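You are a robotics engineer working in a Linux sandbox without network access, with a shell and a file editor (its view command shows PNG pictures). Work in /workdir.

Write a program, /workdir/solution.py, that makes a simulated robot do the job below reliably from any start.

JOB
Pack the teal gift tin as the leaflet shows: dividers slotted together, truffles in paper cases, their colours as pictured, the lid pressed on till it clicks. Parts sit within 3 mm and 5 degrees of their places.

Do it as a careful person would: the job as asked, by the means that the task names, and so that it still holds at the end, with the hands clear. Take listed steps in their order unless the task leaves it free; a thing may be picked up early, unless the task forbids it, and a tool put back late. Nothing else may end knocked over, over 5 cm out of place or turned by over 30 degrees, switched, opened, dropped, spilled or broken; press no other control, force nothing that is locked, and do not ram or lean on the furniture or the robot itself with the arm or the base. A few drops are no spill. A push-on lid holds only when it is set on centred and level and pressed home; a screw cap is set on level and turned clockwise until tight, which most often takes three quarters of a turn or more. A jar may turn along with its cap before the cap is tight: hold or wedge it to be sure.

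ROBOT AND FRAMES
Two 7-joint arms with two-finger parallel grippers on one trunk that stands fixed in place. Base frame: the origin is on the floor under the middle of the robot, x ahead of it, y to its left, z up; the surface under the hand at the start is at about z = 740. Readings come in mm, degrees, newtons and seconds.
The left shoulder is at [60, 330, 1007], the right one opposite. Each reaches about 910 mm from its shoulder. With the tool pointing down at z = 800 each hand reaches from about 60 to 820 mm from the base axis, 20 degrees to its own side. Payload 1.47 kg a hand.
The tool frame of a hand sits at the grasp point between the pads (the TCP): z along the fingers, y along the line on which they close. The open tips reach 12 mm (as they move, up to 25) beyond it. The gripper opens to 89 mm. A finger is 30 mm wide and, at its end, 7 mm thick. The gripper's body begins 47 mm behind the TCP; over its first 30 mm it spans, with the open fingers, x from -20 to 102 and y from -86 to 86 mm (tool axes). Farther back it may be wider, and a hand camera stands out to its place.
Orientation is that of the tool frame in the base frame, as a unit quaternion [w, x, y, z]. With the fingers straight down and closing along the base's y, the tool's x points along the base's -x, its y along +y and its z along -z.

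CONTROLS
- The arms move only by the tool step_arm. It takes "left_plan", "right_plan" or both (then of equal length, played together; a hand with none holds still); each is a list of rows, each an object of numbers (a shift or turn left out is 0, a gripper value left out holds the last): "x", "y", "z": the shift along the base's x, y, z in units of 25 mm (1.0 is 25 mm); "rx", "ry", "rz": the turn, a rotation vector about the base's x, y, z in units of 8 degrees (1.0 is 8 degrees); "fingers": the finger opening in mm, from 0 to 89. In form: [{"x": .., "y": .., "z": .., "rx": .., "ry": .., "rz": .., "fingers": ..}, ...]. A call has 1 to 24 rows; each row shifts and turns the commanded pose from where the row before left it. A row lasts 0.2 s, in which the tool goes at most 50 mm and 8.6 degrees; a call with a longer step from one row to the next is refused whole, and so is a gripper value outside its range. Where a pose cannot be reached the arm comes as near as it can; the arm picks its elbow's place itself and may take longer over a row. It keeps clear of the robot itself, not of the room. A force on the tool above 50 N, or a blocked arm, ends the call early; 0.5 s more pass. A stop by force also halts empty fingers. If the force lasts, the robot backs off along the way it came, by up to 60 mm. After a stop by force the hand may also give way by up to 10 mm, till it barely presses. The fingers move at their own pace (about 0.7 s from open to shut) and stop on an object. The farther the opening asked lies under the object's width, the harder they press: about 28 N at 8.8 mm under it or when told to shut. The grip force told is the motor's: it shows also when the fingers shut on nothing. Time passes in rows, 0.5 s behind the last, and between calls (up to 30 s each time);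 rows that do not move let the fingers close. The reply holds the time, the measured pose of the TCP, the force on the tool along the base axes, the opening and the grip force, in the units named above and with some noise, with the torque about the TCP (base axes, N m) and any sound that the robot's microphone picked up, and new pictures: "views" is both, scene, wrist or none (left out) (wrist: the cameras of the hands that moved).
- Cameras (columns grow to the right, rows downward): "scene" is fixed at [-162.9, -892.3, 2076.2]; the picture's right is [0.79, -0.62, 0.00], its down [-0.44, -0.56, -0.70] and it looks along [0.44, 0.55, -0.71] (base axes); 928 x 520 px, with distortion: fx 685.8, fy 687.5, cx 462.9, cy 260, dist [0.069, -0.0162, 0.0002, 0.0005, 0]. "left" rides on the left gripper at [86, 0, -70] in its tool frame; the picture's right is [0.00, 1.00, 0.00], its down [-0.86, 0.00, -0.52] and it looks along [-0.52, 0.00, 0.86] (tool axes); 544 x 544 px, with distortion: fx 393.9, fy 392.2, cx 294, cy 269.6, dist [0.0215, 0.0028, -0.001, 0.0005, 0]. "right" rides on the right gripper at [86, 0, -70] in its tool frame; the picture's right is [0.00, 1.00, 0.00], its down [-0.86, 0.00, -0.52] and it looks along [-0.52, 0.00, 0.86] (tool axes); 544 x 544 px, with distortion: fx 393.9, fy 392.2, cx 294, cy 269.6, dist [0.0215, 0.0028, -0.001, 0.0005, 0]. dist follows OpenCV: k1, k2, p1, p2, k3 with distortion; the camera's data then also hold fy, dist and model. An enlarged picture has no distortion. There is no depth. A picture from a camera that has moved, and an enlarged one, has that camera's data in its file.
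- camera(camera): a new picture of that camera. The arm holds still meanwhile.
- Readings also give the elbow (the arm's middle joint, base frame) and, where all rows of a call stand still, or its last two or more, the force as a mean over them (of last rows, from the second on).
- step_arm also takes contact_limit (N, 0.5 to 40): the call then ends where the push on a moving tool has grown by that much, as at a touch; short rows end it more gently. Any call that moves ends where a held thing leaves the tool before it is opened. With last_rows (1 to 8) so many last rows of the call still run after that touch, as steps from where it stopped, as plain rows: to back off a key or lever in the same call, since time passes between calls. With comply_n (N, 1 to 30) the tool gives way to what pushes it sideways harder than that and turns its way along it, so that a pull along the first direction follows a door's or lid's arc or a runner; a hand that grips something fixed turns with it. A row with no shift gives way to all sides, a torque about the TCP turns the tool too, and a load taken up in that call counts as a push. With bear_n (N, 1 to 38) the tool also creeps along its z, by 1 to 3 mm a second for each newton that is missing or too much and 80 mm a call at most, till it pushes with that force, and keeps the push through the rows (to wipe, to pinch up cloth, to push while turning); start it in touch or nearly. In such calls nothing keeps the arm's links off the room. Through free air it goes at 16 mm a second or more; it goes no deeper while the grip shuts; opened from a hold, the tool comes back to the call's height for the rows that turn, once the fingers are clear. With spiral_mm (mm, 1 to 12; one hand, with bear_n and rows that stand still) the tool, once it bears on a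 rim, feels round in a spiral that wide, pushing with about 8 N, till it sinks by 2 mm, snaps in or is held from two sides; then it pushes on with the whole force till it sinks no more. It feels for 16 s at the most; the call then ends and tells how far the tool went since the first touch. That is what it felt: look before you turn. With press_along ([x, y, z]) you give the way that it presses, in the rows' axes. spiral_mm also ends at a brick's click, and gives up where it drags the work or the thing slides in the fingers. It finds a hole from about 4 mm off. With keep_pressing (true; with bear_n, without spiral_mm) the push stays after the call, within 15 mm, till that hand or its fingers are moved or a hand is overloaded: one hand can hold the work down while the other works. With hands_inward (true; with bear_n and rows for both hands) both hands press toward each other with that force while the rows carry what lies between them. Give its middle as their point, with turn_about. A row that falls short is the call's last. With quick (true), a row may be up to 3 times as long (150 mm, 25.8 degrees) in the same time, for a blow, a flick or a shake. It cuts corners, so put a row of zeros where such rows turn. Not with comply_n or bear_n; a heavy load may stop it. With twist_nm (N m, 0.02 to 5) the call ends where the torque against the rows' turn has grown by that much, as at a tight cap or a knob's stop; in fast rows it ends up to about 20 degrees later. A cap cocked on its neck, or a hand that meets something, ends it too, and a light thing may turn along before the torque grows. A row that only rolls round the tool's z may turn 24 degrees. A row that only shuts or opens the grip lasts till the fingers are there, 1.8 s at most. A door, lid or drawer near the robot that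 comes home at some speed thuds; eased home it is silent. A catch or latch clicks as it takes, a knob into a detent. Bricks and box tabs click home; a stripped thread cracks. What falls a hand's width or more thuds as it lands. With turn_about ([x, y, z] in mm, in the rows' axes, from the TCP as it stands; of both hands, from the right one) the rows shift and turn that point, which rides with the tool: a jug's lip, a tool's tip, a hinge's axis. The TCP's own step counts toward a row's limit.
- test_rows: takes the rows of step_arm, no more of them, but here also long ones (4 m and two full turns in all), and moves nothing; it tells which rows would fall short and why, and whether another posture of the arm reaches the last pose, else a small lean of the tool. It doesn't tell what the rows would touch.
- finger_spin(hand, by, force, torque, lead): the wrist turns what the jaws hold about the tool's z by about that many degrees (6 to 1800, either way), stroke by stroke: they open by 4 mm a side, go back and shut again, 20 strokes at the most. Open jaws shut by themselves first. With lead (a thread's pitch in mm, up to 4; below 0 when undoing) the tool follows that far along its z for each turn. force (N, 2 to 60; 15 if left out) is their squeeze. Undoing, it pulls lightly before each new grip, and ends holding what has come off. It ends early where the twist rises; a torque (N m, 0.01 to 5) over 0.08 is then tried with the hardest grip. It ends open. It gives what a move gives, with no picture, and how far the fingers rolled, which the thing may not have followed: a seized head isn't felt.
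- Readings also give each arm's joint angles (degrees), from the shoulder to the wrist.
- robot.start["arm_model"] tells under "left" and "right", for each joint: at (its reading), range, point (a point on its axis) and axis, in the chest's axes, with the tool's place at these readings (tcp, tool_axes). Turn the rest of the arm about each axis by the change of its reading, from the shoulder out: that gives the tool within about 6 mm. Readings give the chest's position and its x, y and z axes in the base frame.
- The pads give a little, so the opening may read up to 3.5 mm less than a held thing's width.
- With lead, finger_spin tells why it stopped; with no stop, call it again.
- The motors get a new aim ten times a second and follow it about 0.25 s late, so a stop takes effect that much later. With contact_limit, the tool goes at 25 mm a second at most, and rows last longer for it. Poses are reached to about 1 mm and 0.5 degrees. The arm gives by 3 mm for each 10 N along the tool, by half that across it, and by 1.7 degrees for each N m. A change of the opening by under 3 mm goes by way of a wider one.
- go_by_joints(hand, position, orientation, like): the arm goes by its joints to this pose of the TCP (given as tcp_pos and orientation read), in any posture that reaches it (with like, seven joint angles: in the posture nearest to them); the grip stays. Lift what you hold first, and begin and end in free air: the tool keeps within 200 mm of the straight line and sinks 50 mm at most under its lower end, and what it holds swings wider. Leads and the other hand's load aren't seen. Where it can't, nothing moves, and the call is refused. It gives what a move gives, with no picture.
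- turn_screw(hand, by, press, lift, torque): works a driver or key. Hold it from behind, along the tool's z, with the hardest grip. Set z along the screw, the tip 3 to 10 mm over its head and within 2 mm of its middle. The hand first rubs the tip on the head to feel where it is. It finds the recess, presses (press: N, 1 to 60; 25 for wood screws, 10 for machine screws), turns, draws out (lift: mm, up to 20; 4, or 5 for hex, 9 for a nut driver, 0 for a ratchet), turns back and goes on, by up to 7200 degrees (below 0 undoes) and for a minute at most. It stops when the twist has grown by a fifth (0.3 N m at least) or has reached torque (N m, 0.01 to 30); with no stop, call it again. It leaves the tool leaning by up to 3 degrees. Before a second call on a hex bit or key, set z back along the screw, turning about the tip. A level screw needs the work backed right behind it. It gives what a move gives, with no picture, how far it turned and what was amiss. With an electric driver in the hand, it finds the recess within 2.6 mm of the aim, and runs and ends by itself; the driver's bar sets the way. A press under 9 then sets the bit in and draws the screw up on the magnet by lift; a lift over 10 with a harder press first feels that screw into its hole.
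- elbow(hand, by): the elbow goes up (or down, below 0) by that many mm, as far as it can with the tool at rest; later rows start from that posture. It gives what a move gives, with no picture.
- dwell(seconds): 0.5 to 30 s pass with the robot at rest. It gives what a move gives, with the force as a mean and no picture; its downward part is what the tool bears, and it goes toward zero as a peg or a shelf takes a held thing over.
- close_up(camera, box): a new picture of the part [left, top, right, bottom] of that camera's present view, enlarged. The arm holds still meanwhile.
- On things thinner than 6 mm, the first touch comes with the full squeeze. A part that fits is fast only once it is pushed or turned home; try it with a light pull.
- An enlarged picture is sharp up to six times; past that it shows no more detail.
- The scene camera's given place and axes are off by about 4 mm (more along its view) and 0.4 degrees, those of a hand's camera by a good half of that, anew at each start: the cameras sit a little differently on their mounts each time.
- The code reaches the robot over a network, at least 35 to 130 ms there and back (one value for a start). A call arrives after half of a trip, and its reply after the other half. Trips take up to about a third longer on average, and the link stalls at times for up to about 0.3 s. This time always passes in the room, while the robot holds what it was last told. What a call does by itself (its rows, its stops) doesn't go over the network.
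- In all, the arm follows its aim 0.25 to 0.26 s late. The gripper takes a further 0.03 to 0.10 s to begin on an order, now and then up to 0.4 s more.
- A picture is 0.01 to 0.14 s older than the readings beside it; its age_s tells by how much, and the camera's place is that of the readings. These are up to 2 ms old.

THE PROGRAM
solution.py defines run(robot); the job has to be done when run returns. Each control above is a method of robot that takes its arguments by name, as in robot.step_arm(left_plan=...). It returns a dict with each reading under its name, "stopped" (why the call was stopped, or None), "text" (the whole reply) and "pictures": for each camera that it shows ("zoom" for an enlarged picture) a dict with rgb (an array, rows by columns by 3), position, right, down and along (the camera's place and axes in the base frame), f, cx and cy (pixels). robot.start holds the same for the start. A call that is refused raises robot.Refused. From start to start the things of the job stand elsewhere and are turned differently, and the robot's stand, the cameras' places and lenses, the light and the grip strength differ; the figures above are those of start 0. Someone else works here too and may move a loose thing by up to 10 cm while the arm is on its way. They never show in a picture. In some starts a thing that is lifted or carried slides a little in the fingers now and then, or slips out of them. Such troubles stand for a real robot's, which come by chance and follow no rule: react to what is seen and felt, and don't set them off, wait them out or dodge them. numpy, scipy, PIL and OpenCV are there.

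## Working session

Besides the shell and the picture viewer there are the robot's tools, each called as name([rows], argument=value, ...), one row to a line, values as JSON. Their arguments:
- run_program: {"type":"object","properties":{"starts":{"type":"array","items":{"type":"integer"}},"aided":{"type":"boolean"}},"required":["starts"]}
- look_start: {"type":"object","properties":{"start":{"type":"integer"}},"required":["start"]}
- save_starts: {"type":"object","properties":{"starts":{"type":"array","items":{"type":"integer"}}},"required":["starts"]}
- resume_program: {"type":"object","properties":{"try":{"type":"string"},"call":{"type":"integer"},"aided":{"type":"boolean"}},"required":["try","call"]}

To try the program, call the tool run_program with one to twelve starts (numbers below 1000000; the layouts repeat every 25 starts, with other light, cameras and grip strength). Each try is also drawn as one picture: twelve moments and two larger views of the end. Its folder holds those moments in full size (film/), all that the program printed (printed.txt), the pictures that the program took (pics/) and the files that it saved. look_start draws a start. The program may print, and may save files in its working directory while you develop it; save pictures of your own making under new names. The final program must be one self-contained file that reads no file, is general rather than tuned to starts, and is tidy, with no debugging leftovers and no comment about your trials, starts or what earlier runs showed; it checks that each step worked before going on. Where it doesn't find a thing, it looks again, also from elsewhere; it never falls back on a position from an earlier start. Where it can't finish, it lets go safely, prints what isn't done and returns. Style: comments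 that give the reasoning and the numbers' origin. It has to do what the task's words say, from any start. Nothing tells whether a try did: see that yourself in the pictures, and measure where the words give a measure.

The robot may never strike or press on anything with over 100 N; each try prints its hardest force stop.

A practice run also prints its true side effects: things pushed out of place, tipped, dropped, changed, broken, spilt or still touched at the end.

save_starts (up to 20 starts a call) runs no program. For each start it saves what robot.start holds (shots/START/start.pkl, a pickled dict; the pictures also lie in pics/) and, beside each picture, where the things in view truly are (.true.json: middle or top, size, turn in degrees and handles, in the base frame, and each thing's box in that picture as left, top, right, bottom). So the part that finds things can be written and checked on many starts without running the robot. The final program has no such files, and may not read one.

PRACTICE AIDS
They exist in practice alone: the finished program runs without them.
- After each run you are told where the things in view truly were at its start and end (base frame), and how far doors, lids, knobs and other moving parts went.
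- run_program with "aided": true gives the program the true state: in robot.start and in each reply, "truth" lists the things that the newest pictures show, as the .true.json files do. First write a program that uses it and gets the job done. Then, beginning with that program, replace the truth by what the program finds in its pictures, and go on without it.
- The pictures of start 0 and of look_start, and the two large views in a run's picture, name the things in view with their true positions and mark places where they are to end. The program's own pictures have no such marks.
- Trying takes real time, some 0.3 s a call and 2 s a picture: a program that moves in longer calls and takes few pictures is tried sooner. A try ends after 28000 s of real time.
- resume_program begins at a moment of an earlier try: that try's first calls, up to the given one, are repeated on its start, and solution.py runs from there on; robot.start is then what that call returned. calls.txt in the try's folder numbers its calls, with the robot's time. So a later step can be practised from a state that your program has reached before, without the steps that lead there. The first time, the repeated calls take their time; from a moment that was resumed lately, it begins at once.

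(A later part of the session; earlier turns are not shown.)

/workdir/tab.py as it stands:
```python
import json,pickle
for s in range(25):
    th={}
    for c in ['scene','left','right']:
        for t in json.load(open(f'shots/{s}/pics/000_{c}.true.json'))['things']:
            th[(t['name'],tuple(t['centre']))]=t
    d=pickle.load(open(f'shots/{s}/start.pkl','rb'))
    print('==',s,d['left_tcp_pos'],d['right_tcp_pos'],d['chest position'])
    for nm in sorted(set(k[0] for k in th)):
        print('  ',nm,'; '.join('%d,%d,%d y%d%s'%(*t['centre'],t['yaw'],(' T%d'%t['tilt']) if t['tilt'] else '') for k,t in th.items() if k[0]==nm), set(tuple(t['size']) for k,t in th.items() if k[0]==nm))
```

View /workdir/v/sheet0.png

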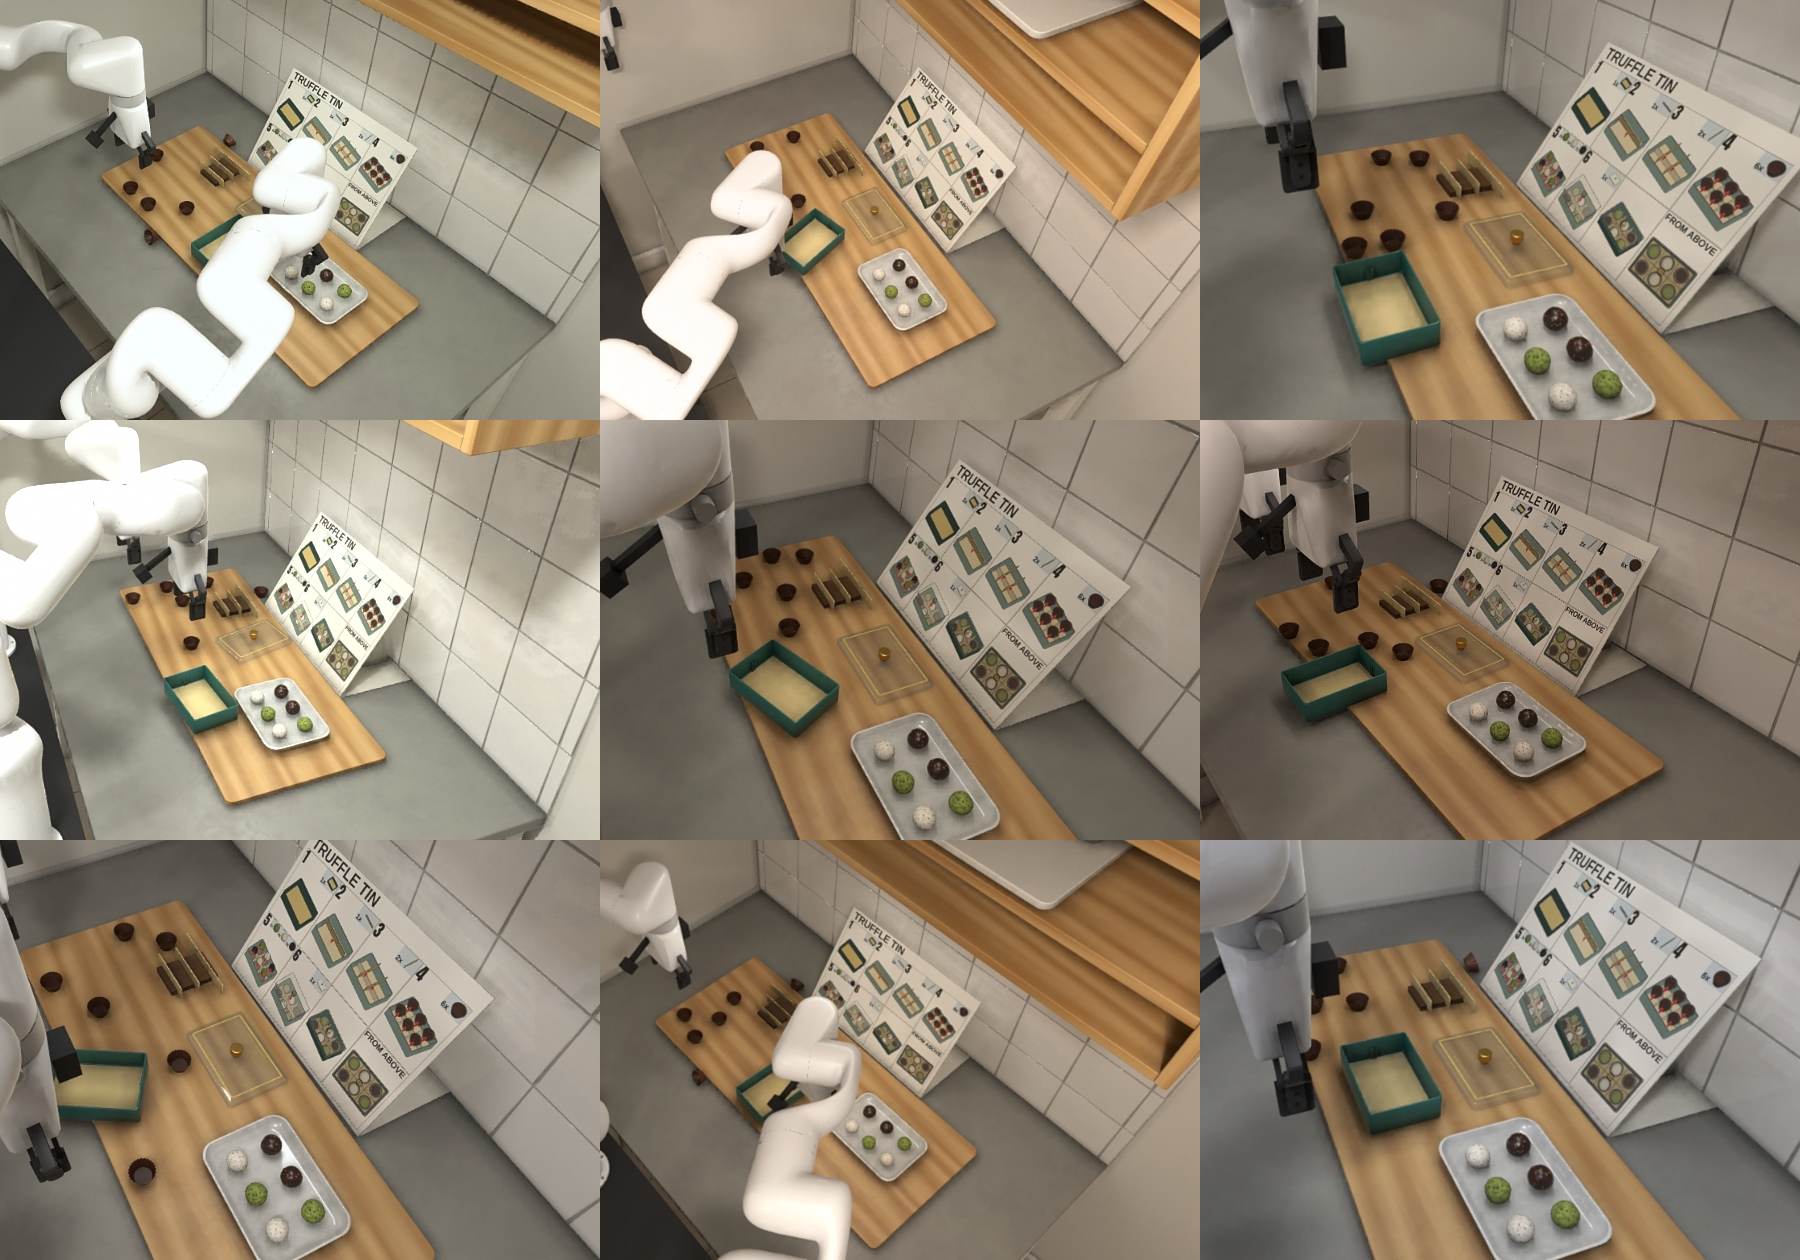

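```bash
cd /workdir; mkdir -p dev; cat > dev/base.py <<'E'
import numpy as np, cv2, pickle
from scipy.spatial.transform import Rotation as Rot

def quat2R(q):
    return Rot.from_quat([q[1], q[2], q[3], q[0]]).as_matrix()
def R2quat(R):
    x, y, z, w = Rot.from_matrix(R).as_quat()
    return [float(w), float(x), float(y), float(z)]
def rot(axis, deg):
    a = {'x': [1, 0, 0], 'y': [0, 1, 0], 'z': [0, 0, 1]}[axis] if isinstance(axis, str) else axis
    a = np.array(a, float)
    return Rot.from_rotvec(a / np.linalg.norm(a) * np.radians(deg)).as_matrix()
DOWN = np.diag([-1., 1., -1.])
def down(yaw=0, pitch=0):
    return rot('z', yaw) @ rot('y', -pitch) @ DOWN

class Bot:
    def __init__(s, robot):
        s.r = robot; s.last = robot.start
        s.cmd = {h: s.pose(h) for h in ('left', 'right')}
        s.n = 0
    def pose(s, h):
        return np.array(s.last[h + '_tcp_pos'], float), quat2R(s.last[h + '_orientation'])
    def rows(s, p0, R0, p, R, step=40., turn=8.):
        d = np.array(p, float) - p0
        w = np.degrees(Rot.from_matrix(R @ R0.T).as_rotvec())
        n = int(max(1, np.ceil(np.linalg.norm(d) / step), np.ceil(np.linalg.norm(w) / turn)))
        return [dict(x=d[0]/n/25, y=d[1]/n/25, z=d[2]/n/25, rx=w[0]/n/8, ry=w[1]/n/8, rz=w[2]/n/8) for _ in range(n)]
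    def go(s, h, p, R=None, step=40., fingers=None, **kw):
        p0, R0 = s.pose(h)
        if R is None: R = R0
        rows = s.rows(p0, R0, p, R, step)
        if fingers is not None: rows[0]['fingers'] = fingers
        for i in range(0, len(rows), 24):
            s.last = s.r.step_arm(**{h + '_plan': rows[i:i+24]}, **kw)
            if s.last['stopped']: print('stopped', s.last['stopped']); break
        p1, R1 = s.pose(h)
        print(h, 'go', np.round(p, 1), '->', p1, 'rot err %.2f' % np.degrees(np.linalg.norm(Rot.from_matrix(R1 @ R.T).as_rotvec())), s.last[h + '_joint angles'], 'F', s.last[h+'_contact_force'])
        return s.last
    def grip(s, h, w):
        s.last = s.r.step_arm(**{h + '_plan': [dict(fingers=w)]})
        print(h, 'grip', w, '->', s.last[h + '_width'], s.last[h + '_finger_force'])
    def pic(s, cam, name=None, box=None):
        if box is None:
            r = s.r.camera(camera=cam); p = r['pictures'][cam]
        else:
            r = s.r.close_up(camera=cam, box=box); p = r['pictures']['zoom']
        if 'left_tcp_pos' in r: s.last = r
        if name:
            pickle.dump((p, {k: v for k, v in r.items() if k != 'pictures'}), open(name + '.pkl', 'wb'))
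            cv2.imwrite(name + '.png', p['rgb'][:, :, ::-1])
        return p
    def look_from(s, h, target, dist, R):
        cam = np.array([86, 0, -70.]); al = np.array([-0.518, 0, 0.855])
        return s.go(h, np.array(target) - R @ (cam + al * dist), R)
E
cat > dev/e1.py <<'E'
def run(robot):
    b = Bot(robot)
    print(robot.start.get('truth'))
    b.go('right', [400, -400, 1050])
    b.go('left', [560, 0, 1000], down(0, 25))
    b.pic('left', 'leaf')
    print(b.last['text'])
    for i,box in enumerate([[0,0,272,272],[272,0,544,272],[0,272,272,544],[272,272,544,544],[136,136,408,408]]):
        p=b.pic('left', 'leaf%d'%i, box)
    print({k:(v if k!='rgb' else v.shape) for k,v in p.items()})
    b.pic('scene','sc')
    b.look_from('left', [588,-62,776], 230, down(0,-15))
    b.pic('left', 'tin')
    b.pic('left', 'tinz',[100,80,490,470])
    b.look_from('left', [759,175,771], 200, down(0,10))
    b.pic('left', 'div')
    b.pic('left', 'divz',[100,80,490,470])
    b.look_from('left', [750,-40,771], 200, down(0,0))
    b.pic('left', 'lid')
    b.pic('left', 'lidz',[100,80,490,470])
    b.look_from('left', [591,116,763], 200, down(0,0))
    b.pic('left', 'casez',[230,200,360,330])
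    b.look_from('left', [465,100,756], 200, down(0,-20))
    b.pic('left', 'casez2',[230,200,360,330])
E
cat dev/base.py dev/e1.py > solution.py
```

```text
(no output)
```

run_program(starts=[0], aided=true)

```text
start 0: the program ran to its end; ended at 15 s after 22 calls; force stops 0; side effects: none; picture: runs/004_start0/film.png
truly, at the start (base frame, mm): gift tin middle [588.0, -62.0, 776.0], turned -179.0 degrees; long divider middle [795.0, 175.0, 771.0], turned -90.0 degrees; short divider middle [723.0, 175.0, 771.0], turned -90.0 degrees; short divider middle [759.0, 175.0, 771.0], turned -90.0 degrees; paper case middle [465.0, 100.0, 756.0], turned 130.0 degrees; dark truffle middle [714.0, -217.0, 774.0], turned -90.0 degrees; paper case middle [591.0, 116.0, 763.0], turned -127.0 degrees; coconut truffle middle [654.0, -217.0, 774.0], turned -40.0 degrees; paper case middle [519.0, 191.0, 763.0], turned 168.0 degrees; pistachio truffle middle [714.0, -333.0, 774.0], turned 10.0 degrees; paper case middle [860.0, 264.0, 757.0], turned -88.0 degrees; pistachio truffle middle [654.0, -275.0, 774.0], turned 60.0 degrees; paper case middle [517.0, 271.0, 763.0], turned 146.0 degrees; coconut truffle middle [654.0, -333.0, 774.0], turned 110.0 degrees; paper case middle [650.0, 337.0, 763.0], turned 91.0 degrees; dark truffle middle [714.0, -275.0, 774.0], turned 160.0 degrees
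truly, at the end (base frame, mm): gift tin middle [588.0, -62.0, 776.0], turned -179.0 degrees; long divider middle [795.0, 175.0, 771.0], turned -90.0 degrees; short divider middle [723.0, 175.0, 771.0], turned -90.0 degrees; short divider middle [759.0, 175.0, 771.0], turned -90.0 degrees; paper case middle [465.0, 100.0, 756.0], turned 130.0 degrees; dark truffle middle [714.0, -217.0, 774.0], turned -90.0 degrees; paper case middle [591.0, 116.0, 763.0], turned -127.0 degrees; coconut truffle middle [654.0, -217.0, 774.0], turned -40.0 degrees; paper case middle [519.0, 191.0, 763.0], turned 168.0 degrees; pistachio truffle middle [714.0, -333.0, 774.0], turned 10.0 degrees; paper case middle [860.0, 264.0, 757.0], turned -88.0 degrees; pistachio truffle middle [654.0, -275.0, 774.0], turned 60.0 degrees; paper case middle [517.0, 271.0, 763.0], turned 146.0 degrees; coconut truffle middle [654.0, -333.0, 774.0], turned 110.0 degrees; dark truffle middle [714.0, -275.0, 774.0], turned 160.0 degrees; clear lid middle [749.0, -40.0, 771.0], turned -90.0 degrees
ntre': [517.0, 271.0, 763.0], 'size': [42.0, 40.0, 19.0], 'yaw': 146.0, 'tilt': 0, 'foot_top_z': [754.0, 773.0]}, {'name': 'coconut truffle', 'centre': [654.0, -333.0, 774.0], 'size': [32.0, 31.0, 30.0], 'yaw': 110.0, 'tilt': 0, 'foot_top_z': [759.0, 789.0]}, {'name': 'paper case', 'centre': [650.0, 337.0, 763.0], 'size': [42.0, 40.0, 19.0], 'yaw': 91.0, 'tilt': 0, 'foot_top_z': [754.0, 773.0]}, {'name': 'dark truffle', 'centre': [714.0, -275.0, 774.0], 'size': [32.0, 31.0, 30.0], 'yaw': 160.0, 'tilt': 0, 'foot_top_z': [759.0, 789.0]}]
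right go [ 400 -400 1050] -> [ 400.  -399.1 1050.2] rot err 0.34 [-116.0, 51.7, 130.3, 125.3, -36.9, 92.9, -154.6] F [-0.2, 1.0, 0.4]
left go [ 560    0 1000] -> [5.595e+02 1.000e-01 9.994e+02] rot err 0.17 [54.6, 10.5, -18.1, 106.7, -16.8, 44.4, -132.6] F [0.1, 0.4, -0.4]
time: 3.2
left_tcp_pos: [559.5, 0.1, 999.4]
left_orientation: [0.216, 0.001, 0.976, 0.001]
left_contact_force: [0.1, 0.4, -0.4]
left_torque: [0.01, 0.0, 0.02]
left_width: 88.8
left_finger_force: 0.0
left_joint angles: [54.6, 10.5, -18.1, 106.7, -16.8, 44.4, -132.6]
left_elbow: [130.7, 257.3, 1283.3]
right_tcp_pos: [400.2, -399.5, 1050.3]
right_orientation: [0.0, 0.0, 1.0, 0.0]
right_contact_force: [0.7, 0.1, -0.7]
right_torque: [0.03, -0.01, -0.01]
right_width: 88.8
right_finger_force: 0.2
right_joint angles: [-115.8, 51.5, 130.1, 125.0, -36.8, 93.2, -154.7]
right_elbow: [5.6, -535.8, 1214.6]
left joints allow a turn about the tool's z of: [40.0, -350.0]
chest position: [0.1, 0.0, 1006.8]
chest axes: [[1.0, -0.0001, 0.0], [0.0001, 1.0, 0.0], [0.0, 0.0, 1.0]]
{'position': array([4.5230e+02, 9.0000e-01, 1.0266e+03]), 'right': array([0.0014, 1.    , 0.0022]), 'down': array([ 0.5557, -0.0026,  0.8314]), 'along': array([ 8.314e-01,  1.000e-04, -5.557e-01]), 'f': 786.6, 'cx': 315.7, 'cy': 266.9, 'age_s': 0.049, 'rgb': (544, 544, 3)}
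left go [588.8 -62.  906.9] -> [588.2 -59.  911.6] rot err 2.04 [35.5, 60.9, -6.5, 31.8, 12.5, 98.6, -147.5] F [-1.0, 0.3, -0.7]
left go [724.1 175.  867.4] -> [725.2 174.5 868.3] rot err 0.37 [25.6, 41.5, -16.8, 78.4, 11.4, 52.1, -172.5] F [-0.3, -0.7, 1.3]
left go [732.4 -40.  872. ] -> [728.4  36.  870.8] rot err 3.68 [26.4, 71.5, -11.3, 21.3, 9.1, 84.2, -157.5] F [0.3, 0.4, -0.1]
left go [573.4 116.  864. ] -> [572.8 116.8 862.8] rot err 0.28 [29.0, 22.6, -7.2, 105.4, 3.5, 52.0, -159.8] F [0.1, 0.3, 0.2]
left go [483.  100.  856.9] -> [484.3 100.  858.5] rot err 0.25 [27.3, 23.2, -2.9, 103.1, 9.8, 72.1, -160.3] F [0.5, 0.6, 0.4]
```

```bash
cd /workdir; ls runs/004_start0 runs/004_start0/*/; cat runs/004_start0/calls.txt | head -30; cd runs/004_start0; python3 -c "
import cv2,numpy as np,glob
f=lambda n:cv2.imread(glob.glob('**/'+n+'.png',recursive=True)[0])
a=np.vstack([np.hstack([f('leaf0'),f('leaf1')]),np.hstack([f('leaf2'),f('leaf3')])])
cv2.imwrite('/workdir/v/leaf.png',a[::-1,::-1])
a=np.vstack([np.hstack([f('tinz'),f('divz'),f('lidz')]),np.hstack([f('casez'),f('casez2'),f('lid')])])
cv2.imwrite('/workdir/v/parts.png',a)
"
```

```text
runs/004_start0:
calls.txt
casez.pkl
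casez.png
casez2.pkl
casez2.png
div.pkl
div.png
divz.pkl
divz.png
film
film.png
leaf.pkl
leaf.png
leaf0.pkl
leaf0.png
leaf1.pkl
leaf1.png
leaf2.pkl
leaf2.png
leaf3.pkl
leaf3.png
leaf4.pkl
leaf4.png
lid.pkl
lid.png
lidz.pkl
lidz.png
pics
printed.txt
sc.pkl
sc.png
solution.py
tin.pkl
tin.png
tinz.pkl
tinz.png

runs/004_start0/film/:
00_0s.png
01_0s.png
02_4s.png
03_4s.png
04_4s.png
05_4s.png
06_11s.png
07_11s.png
08_11s.png
09_11s.png
10_15s.png
11_15s.png

runs/004_start0/pics/:
000_left.json
000_left.png
000_right.json
000_right.png
000_scene.json
000_scene.png
003_left.json
003_left.png
004_zoom.json
004_zoom.png
005_zoom.json
005_zoom.png
006_zoom.json
006_zoom.png
007_zoom.json
007_zoom.png
008_zoom.json
008_zoom.png
009_scene.json
009_scene.png
011_left.json
011_left.png
012_zoom.json
012_zoom.png
014_left.json
014_left.png
015_zoom.json
015_zoom.png
018_left.json
018_left.png
019_zoom.json
019_zoom.png
021_zoom.json
021_zoom.png
023_zoom.json
023_zoom.png
1 1.4 s step_arm
2 3.2 s step_arm
3 3.4 s camera
4 3.6 s close_up
5 3.7 s close_up
6 3.9 s close_up
7 4.1 s close_up
8 4.3 s close_up
9 4.5 s camera
10 6.5 s step_arm
11 6.7 s camera
12 6.8 s close_up
13 8.9 s step_arm
14 9.1 s camera
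15 9.2 s close_up
16 10.9 s step_arm
17 11.1 s camera
18 11.2 s close_up
19 13.3 s step_arm
20 13.5 s close_up
21 14.8 s step_arm
22 14.9 s close_up
```

View /workdir/v/leaf.png

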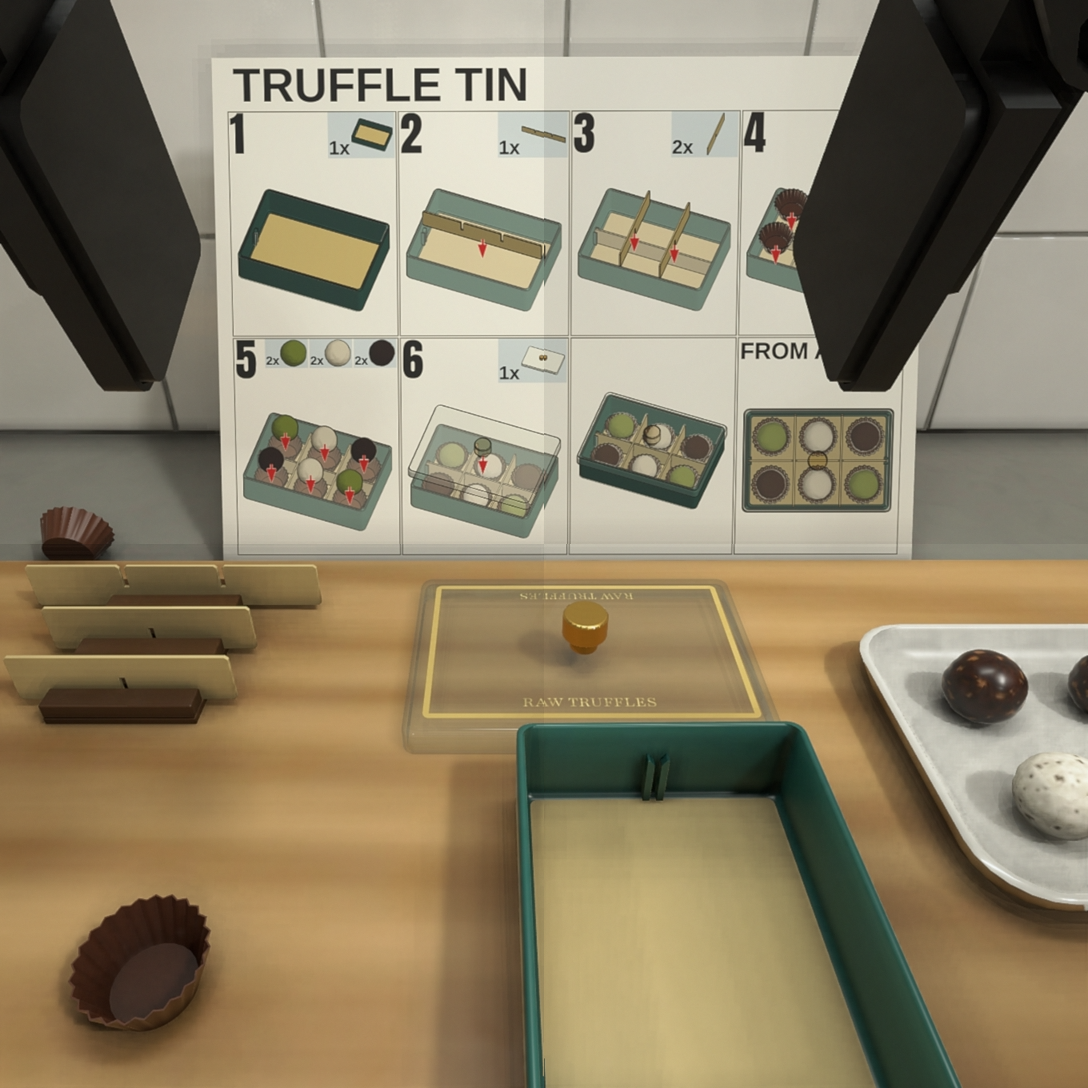

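View /workdir/v/parts.png

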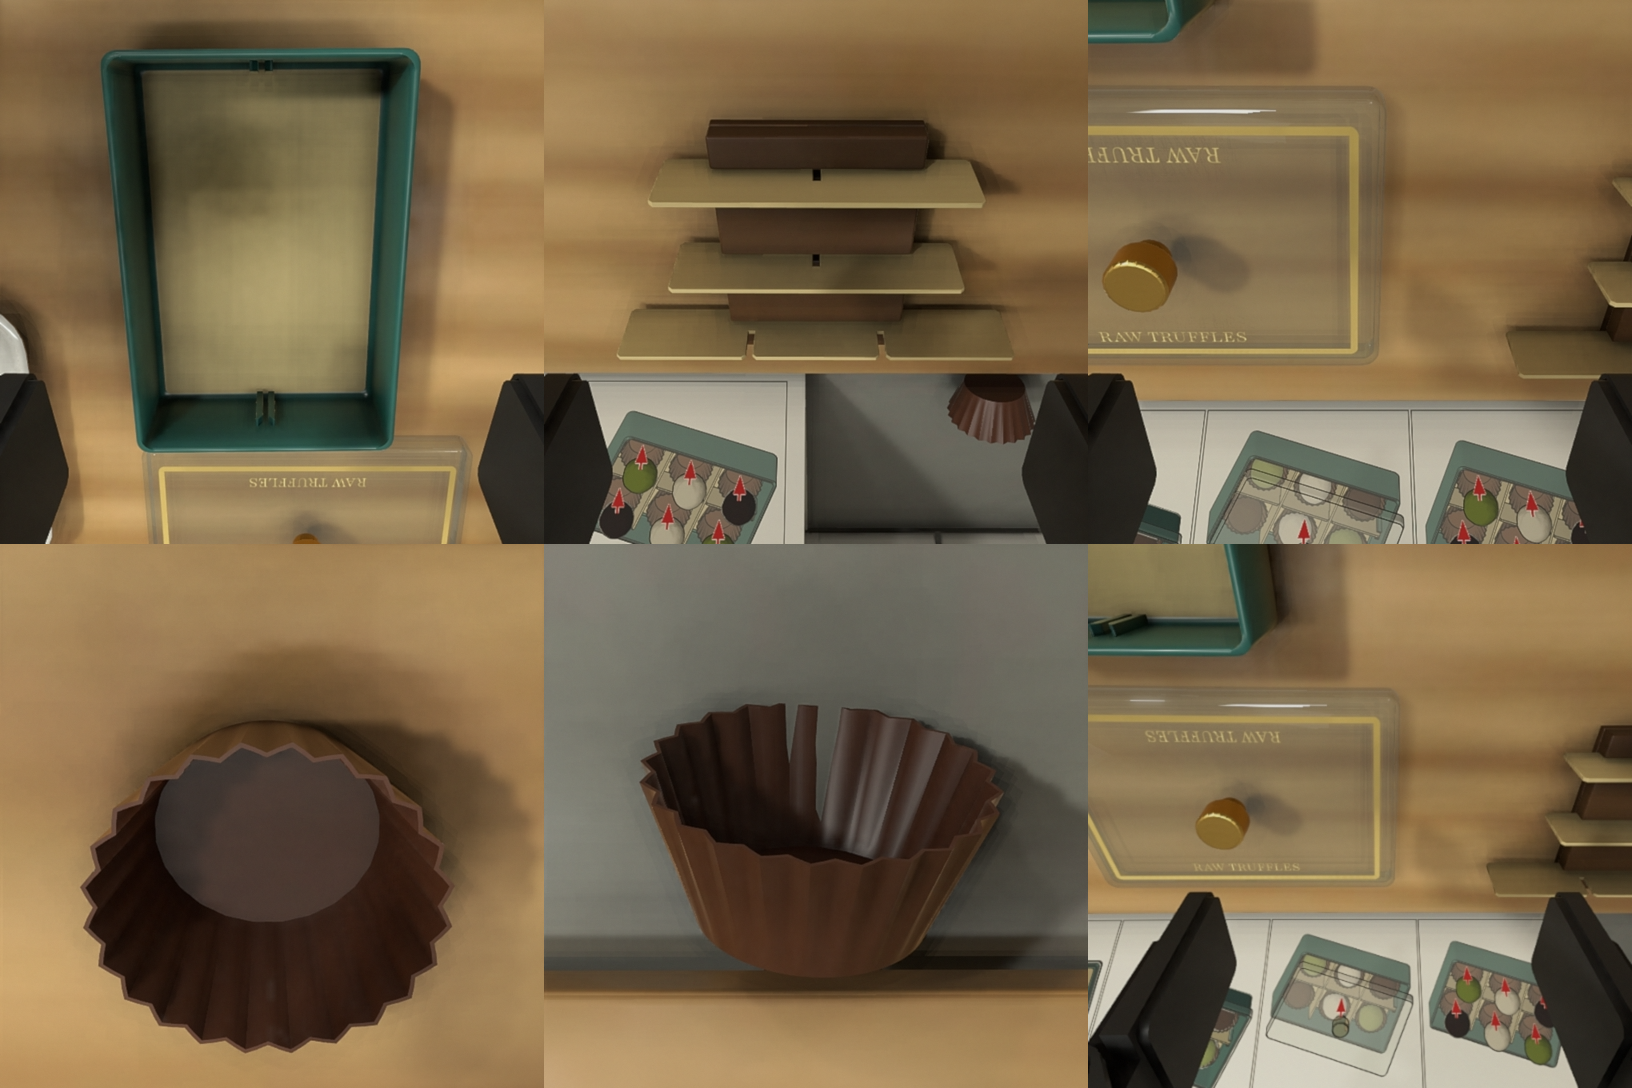

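```bash
cd /workdir; cat > dev/leafcheck.py <<'E'
import pickle,json,cv2,numpy as np
def proj(p,P):
    R=np.array([p['right'],p['down'],p['along']]); X=(P-p['position'])@R.T
    x,y=X[...,0]/X[...,2],X[...,1]/X[...,2]
    k=p['dist']; r2=x*x+y*y; g=1+k[0]*r2+k[1]*r2*r2
    return (x*g*p['f']+p['cx']).astype(np.float32),(y*g*p['fy']+p['cy']).astype(np.float32)
out=[];top=[]
for s in range(25):
    d=pickle.load(open(f'shots/{s}/start.pkl','rb'))
    th=[t for c in ['scene','left','right'] for t in json.load(open(f'shots/{s}/pics/000_{c}.true.json'))['things']]
    L=[t for t in th if t['name']=='long divider'][0]['centre']
    u,v=np.meshgrid(np.arange(-20,-420,-1.2),np.arange(330,-10,-1.2))
    P=np.stack([L[0]+40+v*0.40,L[1]+u,745+v*0.916],-1)
    p=d['pictures']['scene']
    im=cv2.remap(p['rgb'],*proj(p,P),cv2.INTER_CUBIC); cv2.putText(im,str(s),(5,20),0,.7,(255,0,0),2)
    out.append(im)
cv2.imwrite('v/leafs.png',np.vstack([np.hstack(out[i*5:i*5+5]) for i in range(5)])[:,:,::-1])
E
python3 dev/leafcheck.py
```

```text
(no output)
```

View /workdir/v/leafs.png

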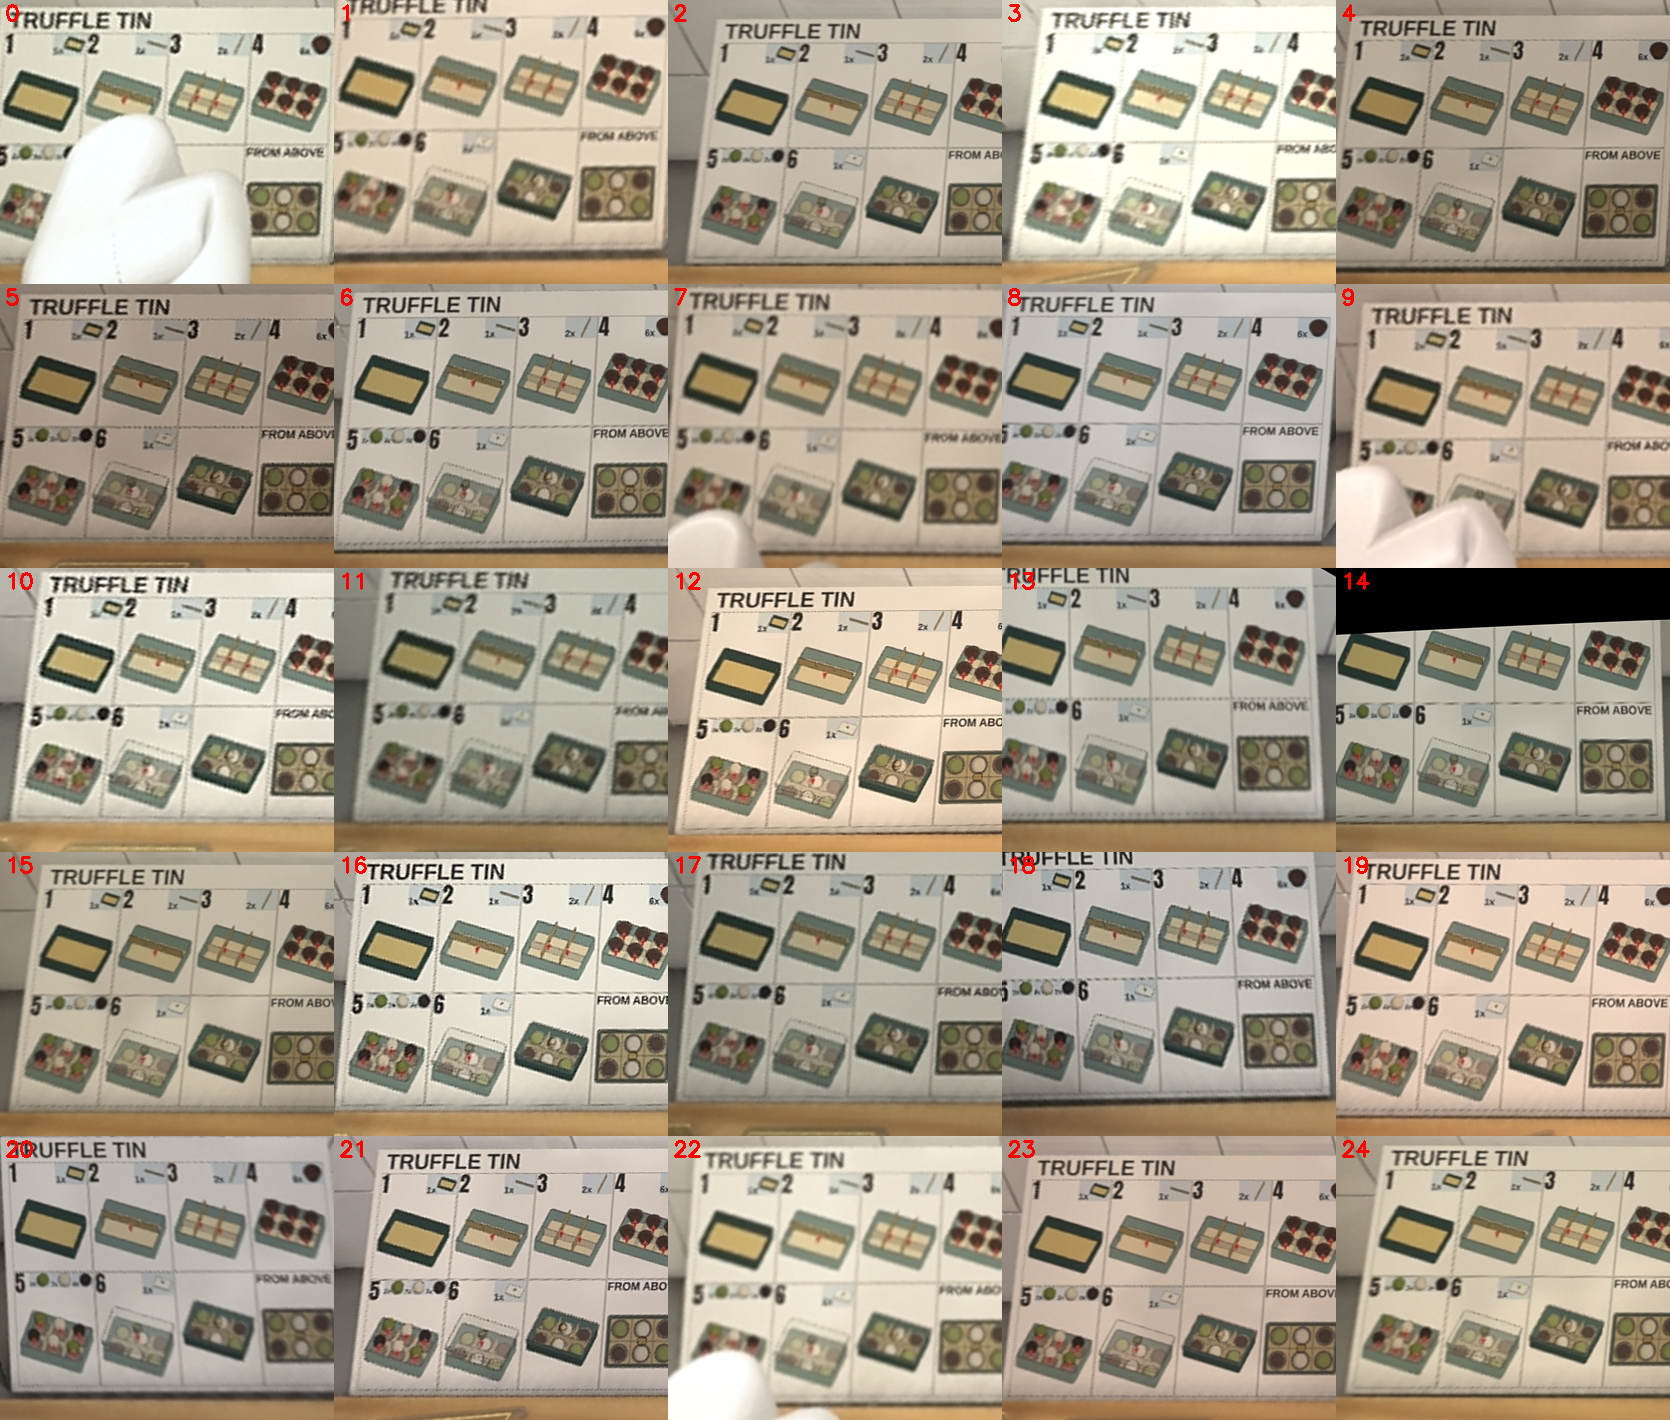

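```bash
cd /workdir
cat > dev/kin.py <<'E'
class Chain:
    """An arm's kinematics, from the model that the robot gives at the start."""

    def __init__(self, model, chest):
        self.at = np.array(model['at'], float)
        self.limits = np.array(model['range'], float)
        self.points = np.array(model['point'], float) + chest
        self.axes = np.array([unit(a) for a in model['axis']])
        self.tcp = np.array(model['tcp'], float) + chest
        self.tool = Rot.from_matrix(np.array(model['tool_axes'], float).T).as_matrix()
        self.shoulder = self.points[0]

    def forward(self, q):
        R, t = np.eye(3), np.zeros(3)
        points, axes = [], []
        turns = Rot.from_rotvec(self.axes * np.radians(q - self.at)[:, None]).as_matrix()
        for p, a, T in zip(self.points, self.axes, turns):
            points.append(R @ p + t)
            axes.append(R @ a)
            R, t = R @ T, t + R @ (p - T @ p)
        return R @ self.tcp + t, R @ self.tool, np.array(points), np.array(axes)

    def solve(self, p, R, q=None):
        d = p - 250 * R[:, 2] - self.shoulder
        if q is None:
            q = np.array([np.degrees(np.arctan2(d[1], d[0])) * self.axes[0][2], 20, 0, 95, 0, 65, 0.])
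            _, R0, _, axes = self.forward(q)
            q[6] = np.degrees(np.arctan2(np.cross(R0[:, 0], R[:, 0]) @ axes[6], R0[:, 0] @ R[:, 0]))
        q = np.array(q, float)
        free = [0, 1, 3, 4, 5, 6]
        for _ in range(40):
            p1, R1, points, axes = self.forward(q)
            err = np.r_[p - p1, 200 * Rot.from_matrix(R @ R1.T).as_rotvec()]
            if np.linalg.norm(err) < 0.3:
                q[6] = wrap(q[6])
                return q
            J = np.vstack([np.cross(axes, p1 - points).T, 200 * axes.T])[:, free]
            dq = np.degrees(np.linalg.solve(J.T @ J + 50 * np.eye(6), J.T @ err))
            q[free] += dq * min(1, 20 / np.abs(dq).max())
            q[3] = max(q[3], 26)
        return None
def unit(v):
    v = np.array(v, float); return v / np.linalg.norm(v)
def wrap(a, period=360.):
    return (a + period / 2) % period - period / 2
E
cat > dev/t_kin.py <<'E'
exec(open('dev/base.py').read()); exec(open('dev/kin.py').read())
import time
np.set_printoptions(suppress=True,precision=1,linewidth=150)
for s in (0,1,5):
  d=pickle.load(open(f'shots/{s}/start.pkl','rb'))
  for h in ('left','right'):
    c=Chain(d['arm_model'][h],np.array(d['chest position']))
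    print(s,h,'fk zero', c.forward(np.array([0,20,0,95,0,65,0.]))[0], c.forward(np.array([0,20,0,95,0,65,0.]))[1].ravel())
c=Chain(d['arm_model']['left'],np.array(d['chest position']))
for p in ([795,175,797],[795,225,797],[795,325,797],[836,161,797],[836,200,797],[745,225,797],[764,160,797],[800,160,797],[759,175,797]):
    for pitch in range(0,40,2):
        t=time.time()
        q=c.solve(np.array(p,float),rot('y',-pitch)@down(90))
        if q is not None and q[3]>38: print(p,pitch,q,time.time()-t);break
E
python3 dev/t_kin.py
cat > dev/e2.py <<'E'
import time
def run(robot):
    np.set_printoptions(suppress=True,precision=2,linewidth=150)
    b = Bot(robot)
    ch={h:Chain(robot.start['arm_model'][h],np.array(robot.start['chest position'])) for h in ('left','right')}
    def jgo(h,p,R):
        q=ch[h].solve(np.array(p,float),R)
        t=b.last['time']
        b.last=robot.go_by_joints(hand=h,position=[float(v) for v in p],orientation=R2quat(R),like=[float(v) for v in q])
        p1,R1=b.pose(h)
        print('jgo',p,q,'->',p1,b.last[h+'_joint angles'],'%.1fs'%(b.last['time']-t),b.last['stopped'],np.degrees(Rot.from_matrix(R1@R.T).as_rotvec()), 'fk',ch[h].forward(np.array(b.last[h+'_joint angles']))[0])
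    jgo('right',[400,-400,1000],down(180))
    jgo('left',[560,100,950],down(180))
    print(b.last['text'])
    def st(rows,**k):
        t=b.last['time']
        b.last=robot.step_arm(left_plan=rows,**k); p,R=b.pose('left')
        print(len(rows),rows[0],k,p,np.degrees(Rot.from_matrix(R@down(180).T).as_rotvec()),b.last['left_width'],b.last['left_finger_force'],b.last['left_contact_force'],'%.2fs'%(b.last['time']-t),b.last['stopped'])
    for i in range(3): st([{}])
    for i in range(4): st([dict(x=.02)])
    for i in range(2): st([{}])
    st([dict(y=1.6)]*3)
    for i in range(3): st([{}])
    st([dict(y=-1.6)]*3+[{}]*2)
    b.last=robot.dwell(seconds=1); print(b.pose('left')[0])
    for i in range(3): st([dict(rz=.03)])
    st([dict(rz=-.09)])
    # look at the fingers from the other hand
    jgo('left',[500,60,930],down(180))
    Rr=rot('x',59)@down(90)
    print(Rr)
    cam=np.array([500,-170,925.])
    jgo('right',cam-Rr@np.array([86,0,-70.]),Rr)
    for w in (89,60,36,24,12,0):
        st([dict(fingers=w)])
        b.pic('right','side%d'%w,[200,170,400,370])
        b.pic('left','own%d'%w)
    jgo('left',[500,60,930],down(90))
    for w in (0,12,24,36,60,89):
        st([dict(fingers=w)])
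        b.pic('right','front%d'%w,[170,120,430,380])
    b.pic('right','frontall')
    b.pic('scene','sc')
E
cat dev/base.py dev/kin.py dev/e2.py > solution.py
```

```text
0 left fk zero [628.8 329.8 942.9] [ 1.  0.  0.  0. -1. -0.  0.  0. -1.]
0 right fk zero [ 629.  -330.   942.9] [ 1.  0.  0.  0. -1.  0.  0. -0. -1.]
1 left fk zero [628.8 329.9 943.3] [ 1.  0. -0.  0. -1. -0. -0.  0. -1.]
1 right fk zero [ 628.8 -330.2  943.3] [ 1. -0.  0. -0. -1.  0.  0. -0. -1.]
5 left fk zero [628.7 329.9 943. ] [ 1.  0. -0.  0. -1.  0. -0. -0. -1.]
5 right fk zero [ 628.6 -330.   942.9] [ 1.  0. -0.  0. -1. -0. -0.  0. -1.]
[795, 175, 797] 8 [ 12.4  69.1   0.   38.8  -1.9  64.3 -76.9] 0.004679679870605469
[795, 225, 797] 6 [  8.4  68.2   0.   39.8  -0.9  66.  -81.3] 0.003942966461181641
[795, 325, 797] 4 [  0.4  68.5   0.   38.8  -0.   68.7 -89.6] 0.004783153533935547
[836, 161, 797] 20 [ 13.3  70.    0.   41.6  -6.   49.  -73.5] 0.0025284290313720703
[836, 200, 797] 18 [ 10.2  69.    0.   42.7  -4.1  50.7 -77.7] 0.002583742141723633
[745, 225, 797] 0 [  8.7  57.1   0.   58.5   0.   64.4 -81.3] 0.002165079116821289
[764, 160, 797] 2 [ 13.7  66.9   0.   41.1  -0.5  70.  -76.1] 0.002596139907836914
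[800, 160, 797] 10 [ 13.6  69.6   0.   38.5  -2.6  62.2 -75.4] 0.002559185028076172
[759, 175, 797] 0 [ 12.5  66.8   0.   40.8   0.   72.3 -77.5] 0.0026471614837646484
```

run_program(starts=[5])

```text
start 5: the program ran to its end; ended at 44 s after 56 calls; force stops 0; side effects: none; picture: runs/005_start5/film.png
truly, at the start (base frame, mm): gift tin middle [485.0, 139.0, 775.0], turned -1.0 degrees; long divider middle [795.0, 325.0, 771.0], turned -90.0 degrees; short divider middle [723.0, 325.0, 771.0], turned -90.0 degrees; short divider middle [759.0, 325.0, 771.0], turned -90.0 degrees; paper case middle [493.0, 354.0, 763.0], turned 77.0 degrees; dark truffle middle [714.0, -67.0, 774.0], turned -90.0 degrees; paper case middle [648.0, 164.0, 763.0], turned 150.0 degrees; coconut truffle middle [654.0, -67.0, 774.0], turned -40.0 degrees; paper case middle [664.0, 487.0, 763.0], turned -164.0 degrees; pistachio truffle middle [714.0, -183.0, 774.0], turned 10.0 degrees; paper case middle [873.0, 364.0, 749.0], turned -98.0 degrees; pistachio truffle middle [654.0, -125.0, 774.0], turned 60.0 degrees; paper case middle [611.0, 235.0, 763.0], turned 9.0 degrees; coconut truffle middle [654.0, -183.0, 774.0], turned 110.0 degrees; paper case middle [516.0, 266.0, 763.0], turned 47.0 degrees; dark truffle middle [714.0, -125.0, 774.0], turned 160.0 degrees
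truly, at the end (base frame, mm): gift tin middle [485.0, 139.0, 775.0], turned -1.0 degrees; long divider middle [795.0, 325.0, 771.0], turned -90.0 degrees; short divider middle [723.0, 325.0, 771.0], turned -90.0 degrees; short divider middle [759.0, 325.0, 771.0], turned -90.0 degrees; paper case middle [493.0, 354.0, 763.0], turned 77.0 degrees; dark truffle middle [714.0, -67.0, 774.0], turned -90.0 degrees; paper case middle [648.0, 164.0, 763.0], turned 150.0 degrees; coconut truffle middle [654.0, -67.0, 774.0], turned -40.0 degrees; paper case middle [664.0, 487.0, 763.0], turned -164.0 degrees; pistachio truffle middle [714.0, -183.0, 774.0], turned 10.0 degrees; paper case middle [873.0, 364.0, 749.0], turned -98.0 degrees; pistachio truffle middle [654.0, -125.0, 774.0], turned 60.0 degrees; paper case middle [611.0, 235.0, 763.0], turned 9.0 degrees; coconut truffle middle [654.0, -183.0, 774.0], turned 110.0 degrees; paper case middle [516.0, 266.0, 763.0], turned 47.0 degrees; dark truffle middle [714.0, -125.0, 774.0], turned 160.0 degrees
562.  220.6 950.7] [-0.11 -0.11  0.11] 89.0 0.0 [0.2, 0.7, -0.8] 0.70s None
1 {} {} [562.  220.6 950.7] [-0.11 -0.11  0.11] 89.0 0.0 [-0.1, -0.6, 0.1] 0.80s None
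5 {'y': -1.6} {} [561.3 100.  950.1] [-0.11 -0.11  0.  ] 89.0 0.1 [0.6, 0.3, 0.3] 1.50s None
[561.2 100.2 950.1]
1 {'rz': 0.03} {} [561.3 100.2 950.1] [-0.11 -0.11  0.11] 89.0 0.1 [1.4, -0.5, -0.5] 0.70s None
1 {'rz': 0.03} {} [561.3 100.2 950.1] [-0.11 -0.11  0.57] 89.0 0.1 [0.2, -0.1, 0.3] 0.70s None
1 {'rz': 0.03} {} [561.3 100.2 950.1] [-0.11 -0.11  0.46] 89.0 0.0 [-0.1, 0.0, 0.8] 0.80s None
1 {'rz': -0.09} {} [561.3 100.2 950.1] [-0.11 -0.11  0.  ] 89.0 0.2 [-0.3, 1.0, 0.1] 0.70s None
jgo [500, 60, 930] [ 31.52  10.7    0.   110.01   0.01  59.28  31.52] -> [499.6  60.  930. ] [29.2, 10.6, 2.5, 110.3, -0.6, 59.0, 32.0] 1.0s None [-0.11 -0.23  0.11] fk [499.59  60.26 929.25]
[[-0.   -1.    0.  ]
 [-0.52  0.    0.86]
 [-0.86  0.   -0.52]]
jgo [500.   -65.71 962.66] [ 11.19   4.64   0.   126.81  71.85  62.24  56.17] -> [500.1 -65.3 962.8] [2.6, 4.6, 8.9, 127.0, 71.5, 61.4, 56.3] 2.2s None [-0.07 -0.14 -0.08] fk [499.98 -65.69 962.38]
1 {'fingers': 89} {} [500.3  60.3 930.1] [-0.11 -0.11  0.11] 89.0 0.1 [-0.3, 0.0, 0.5] 0.70s None
1 {'fingers': 60} {} [500.3  60.3 930.1] [-0.11 -0.11  0.11] 60.0 0.0 [-0.4, 0.1, 0.8] 1.30s None
1 {'fingers': 36} {} [500.3  60.3 930.1] [-0.11 -0.11  0.11] 36.1 0.0 [1.1, 0.2, -0.5] 1.40s None
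1 {'fingers': 24} {} [500.3  60.3 930.1] [-0.11 -0.11  0.11] 23.9 0.0 [-0.5, -0.7, -0.5] 1.10s None
1 {'fingers': 12} {} [500.3  60.3 930.1] [-0.11 -0.11  0.11] 12.3 0.1 [0.6, 0.0, -0.1] 1.20s None
1 {'fingers': 0} {} [500.3  60.3 930.1] [-0.11 -0.11  0.11] 0.2 22.1 [0.3, -0.1, 0.5] 1.10s None
jgo [500, 60, 930] [ 31.52  10.71   0.   109.99   0.01  59.28 -58.49] -> [500.3  60.3 930.1] [26.3, 10.8, 5.5, 110.0, -1.0, 59.2, -57.8] 2.7s None [-0.16  0.    0.  ] fk [500.2   59.9  929.66]
1 {'fingers': 0} {} [500.3  60.3 930.2] [ -0.13  -0.13 -89.92] 0.2 23.0 [-0.8, 0.2, -0.8] 0.70s None
1 {'fingers': 12} {} [500.3  60.3 930.2] [ -0.13  -0.13 -89.92] 12.2 0.0 [0.6, 0.0, 0.1] 1.10s None
1 {'fingers': 24} {} [500.3  60.3 930.2] [ -0.13  -0.13 -89.92] 24.2 0.1 [0.5, -0.4, 0.1] 1.00s None
1 {'fingers': 36} {} [500.3  60.3 930.2] [ -0.13  -0.13 -89.92] 36.2 0.2 [-1.3, 0.0, 0.2] 1.10s None
1 {'fingers': 60} {} [500.3  60.3 930.2] [ -0.13  -0.13 -89.92] 60.0 0.0 [-0.2, -0.1, 0.4] 1.20s None
1 {'fingers': 89} {} [500.3  60.3 930.2] [ -0.13  -0.13 -89.92] 89.0 0.0 [-0.2, -0.4, 0.1] 1.30s None
```

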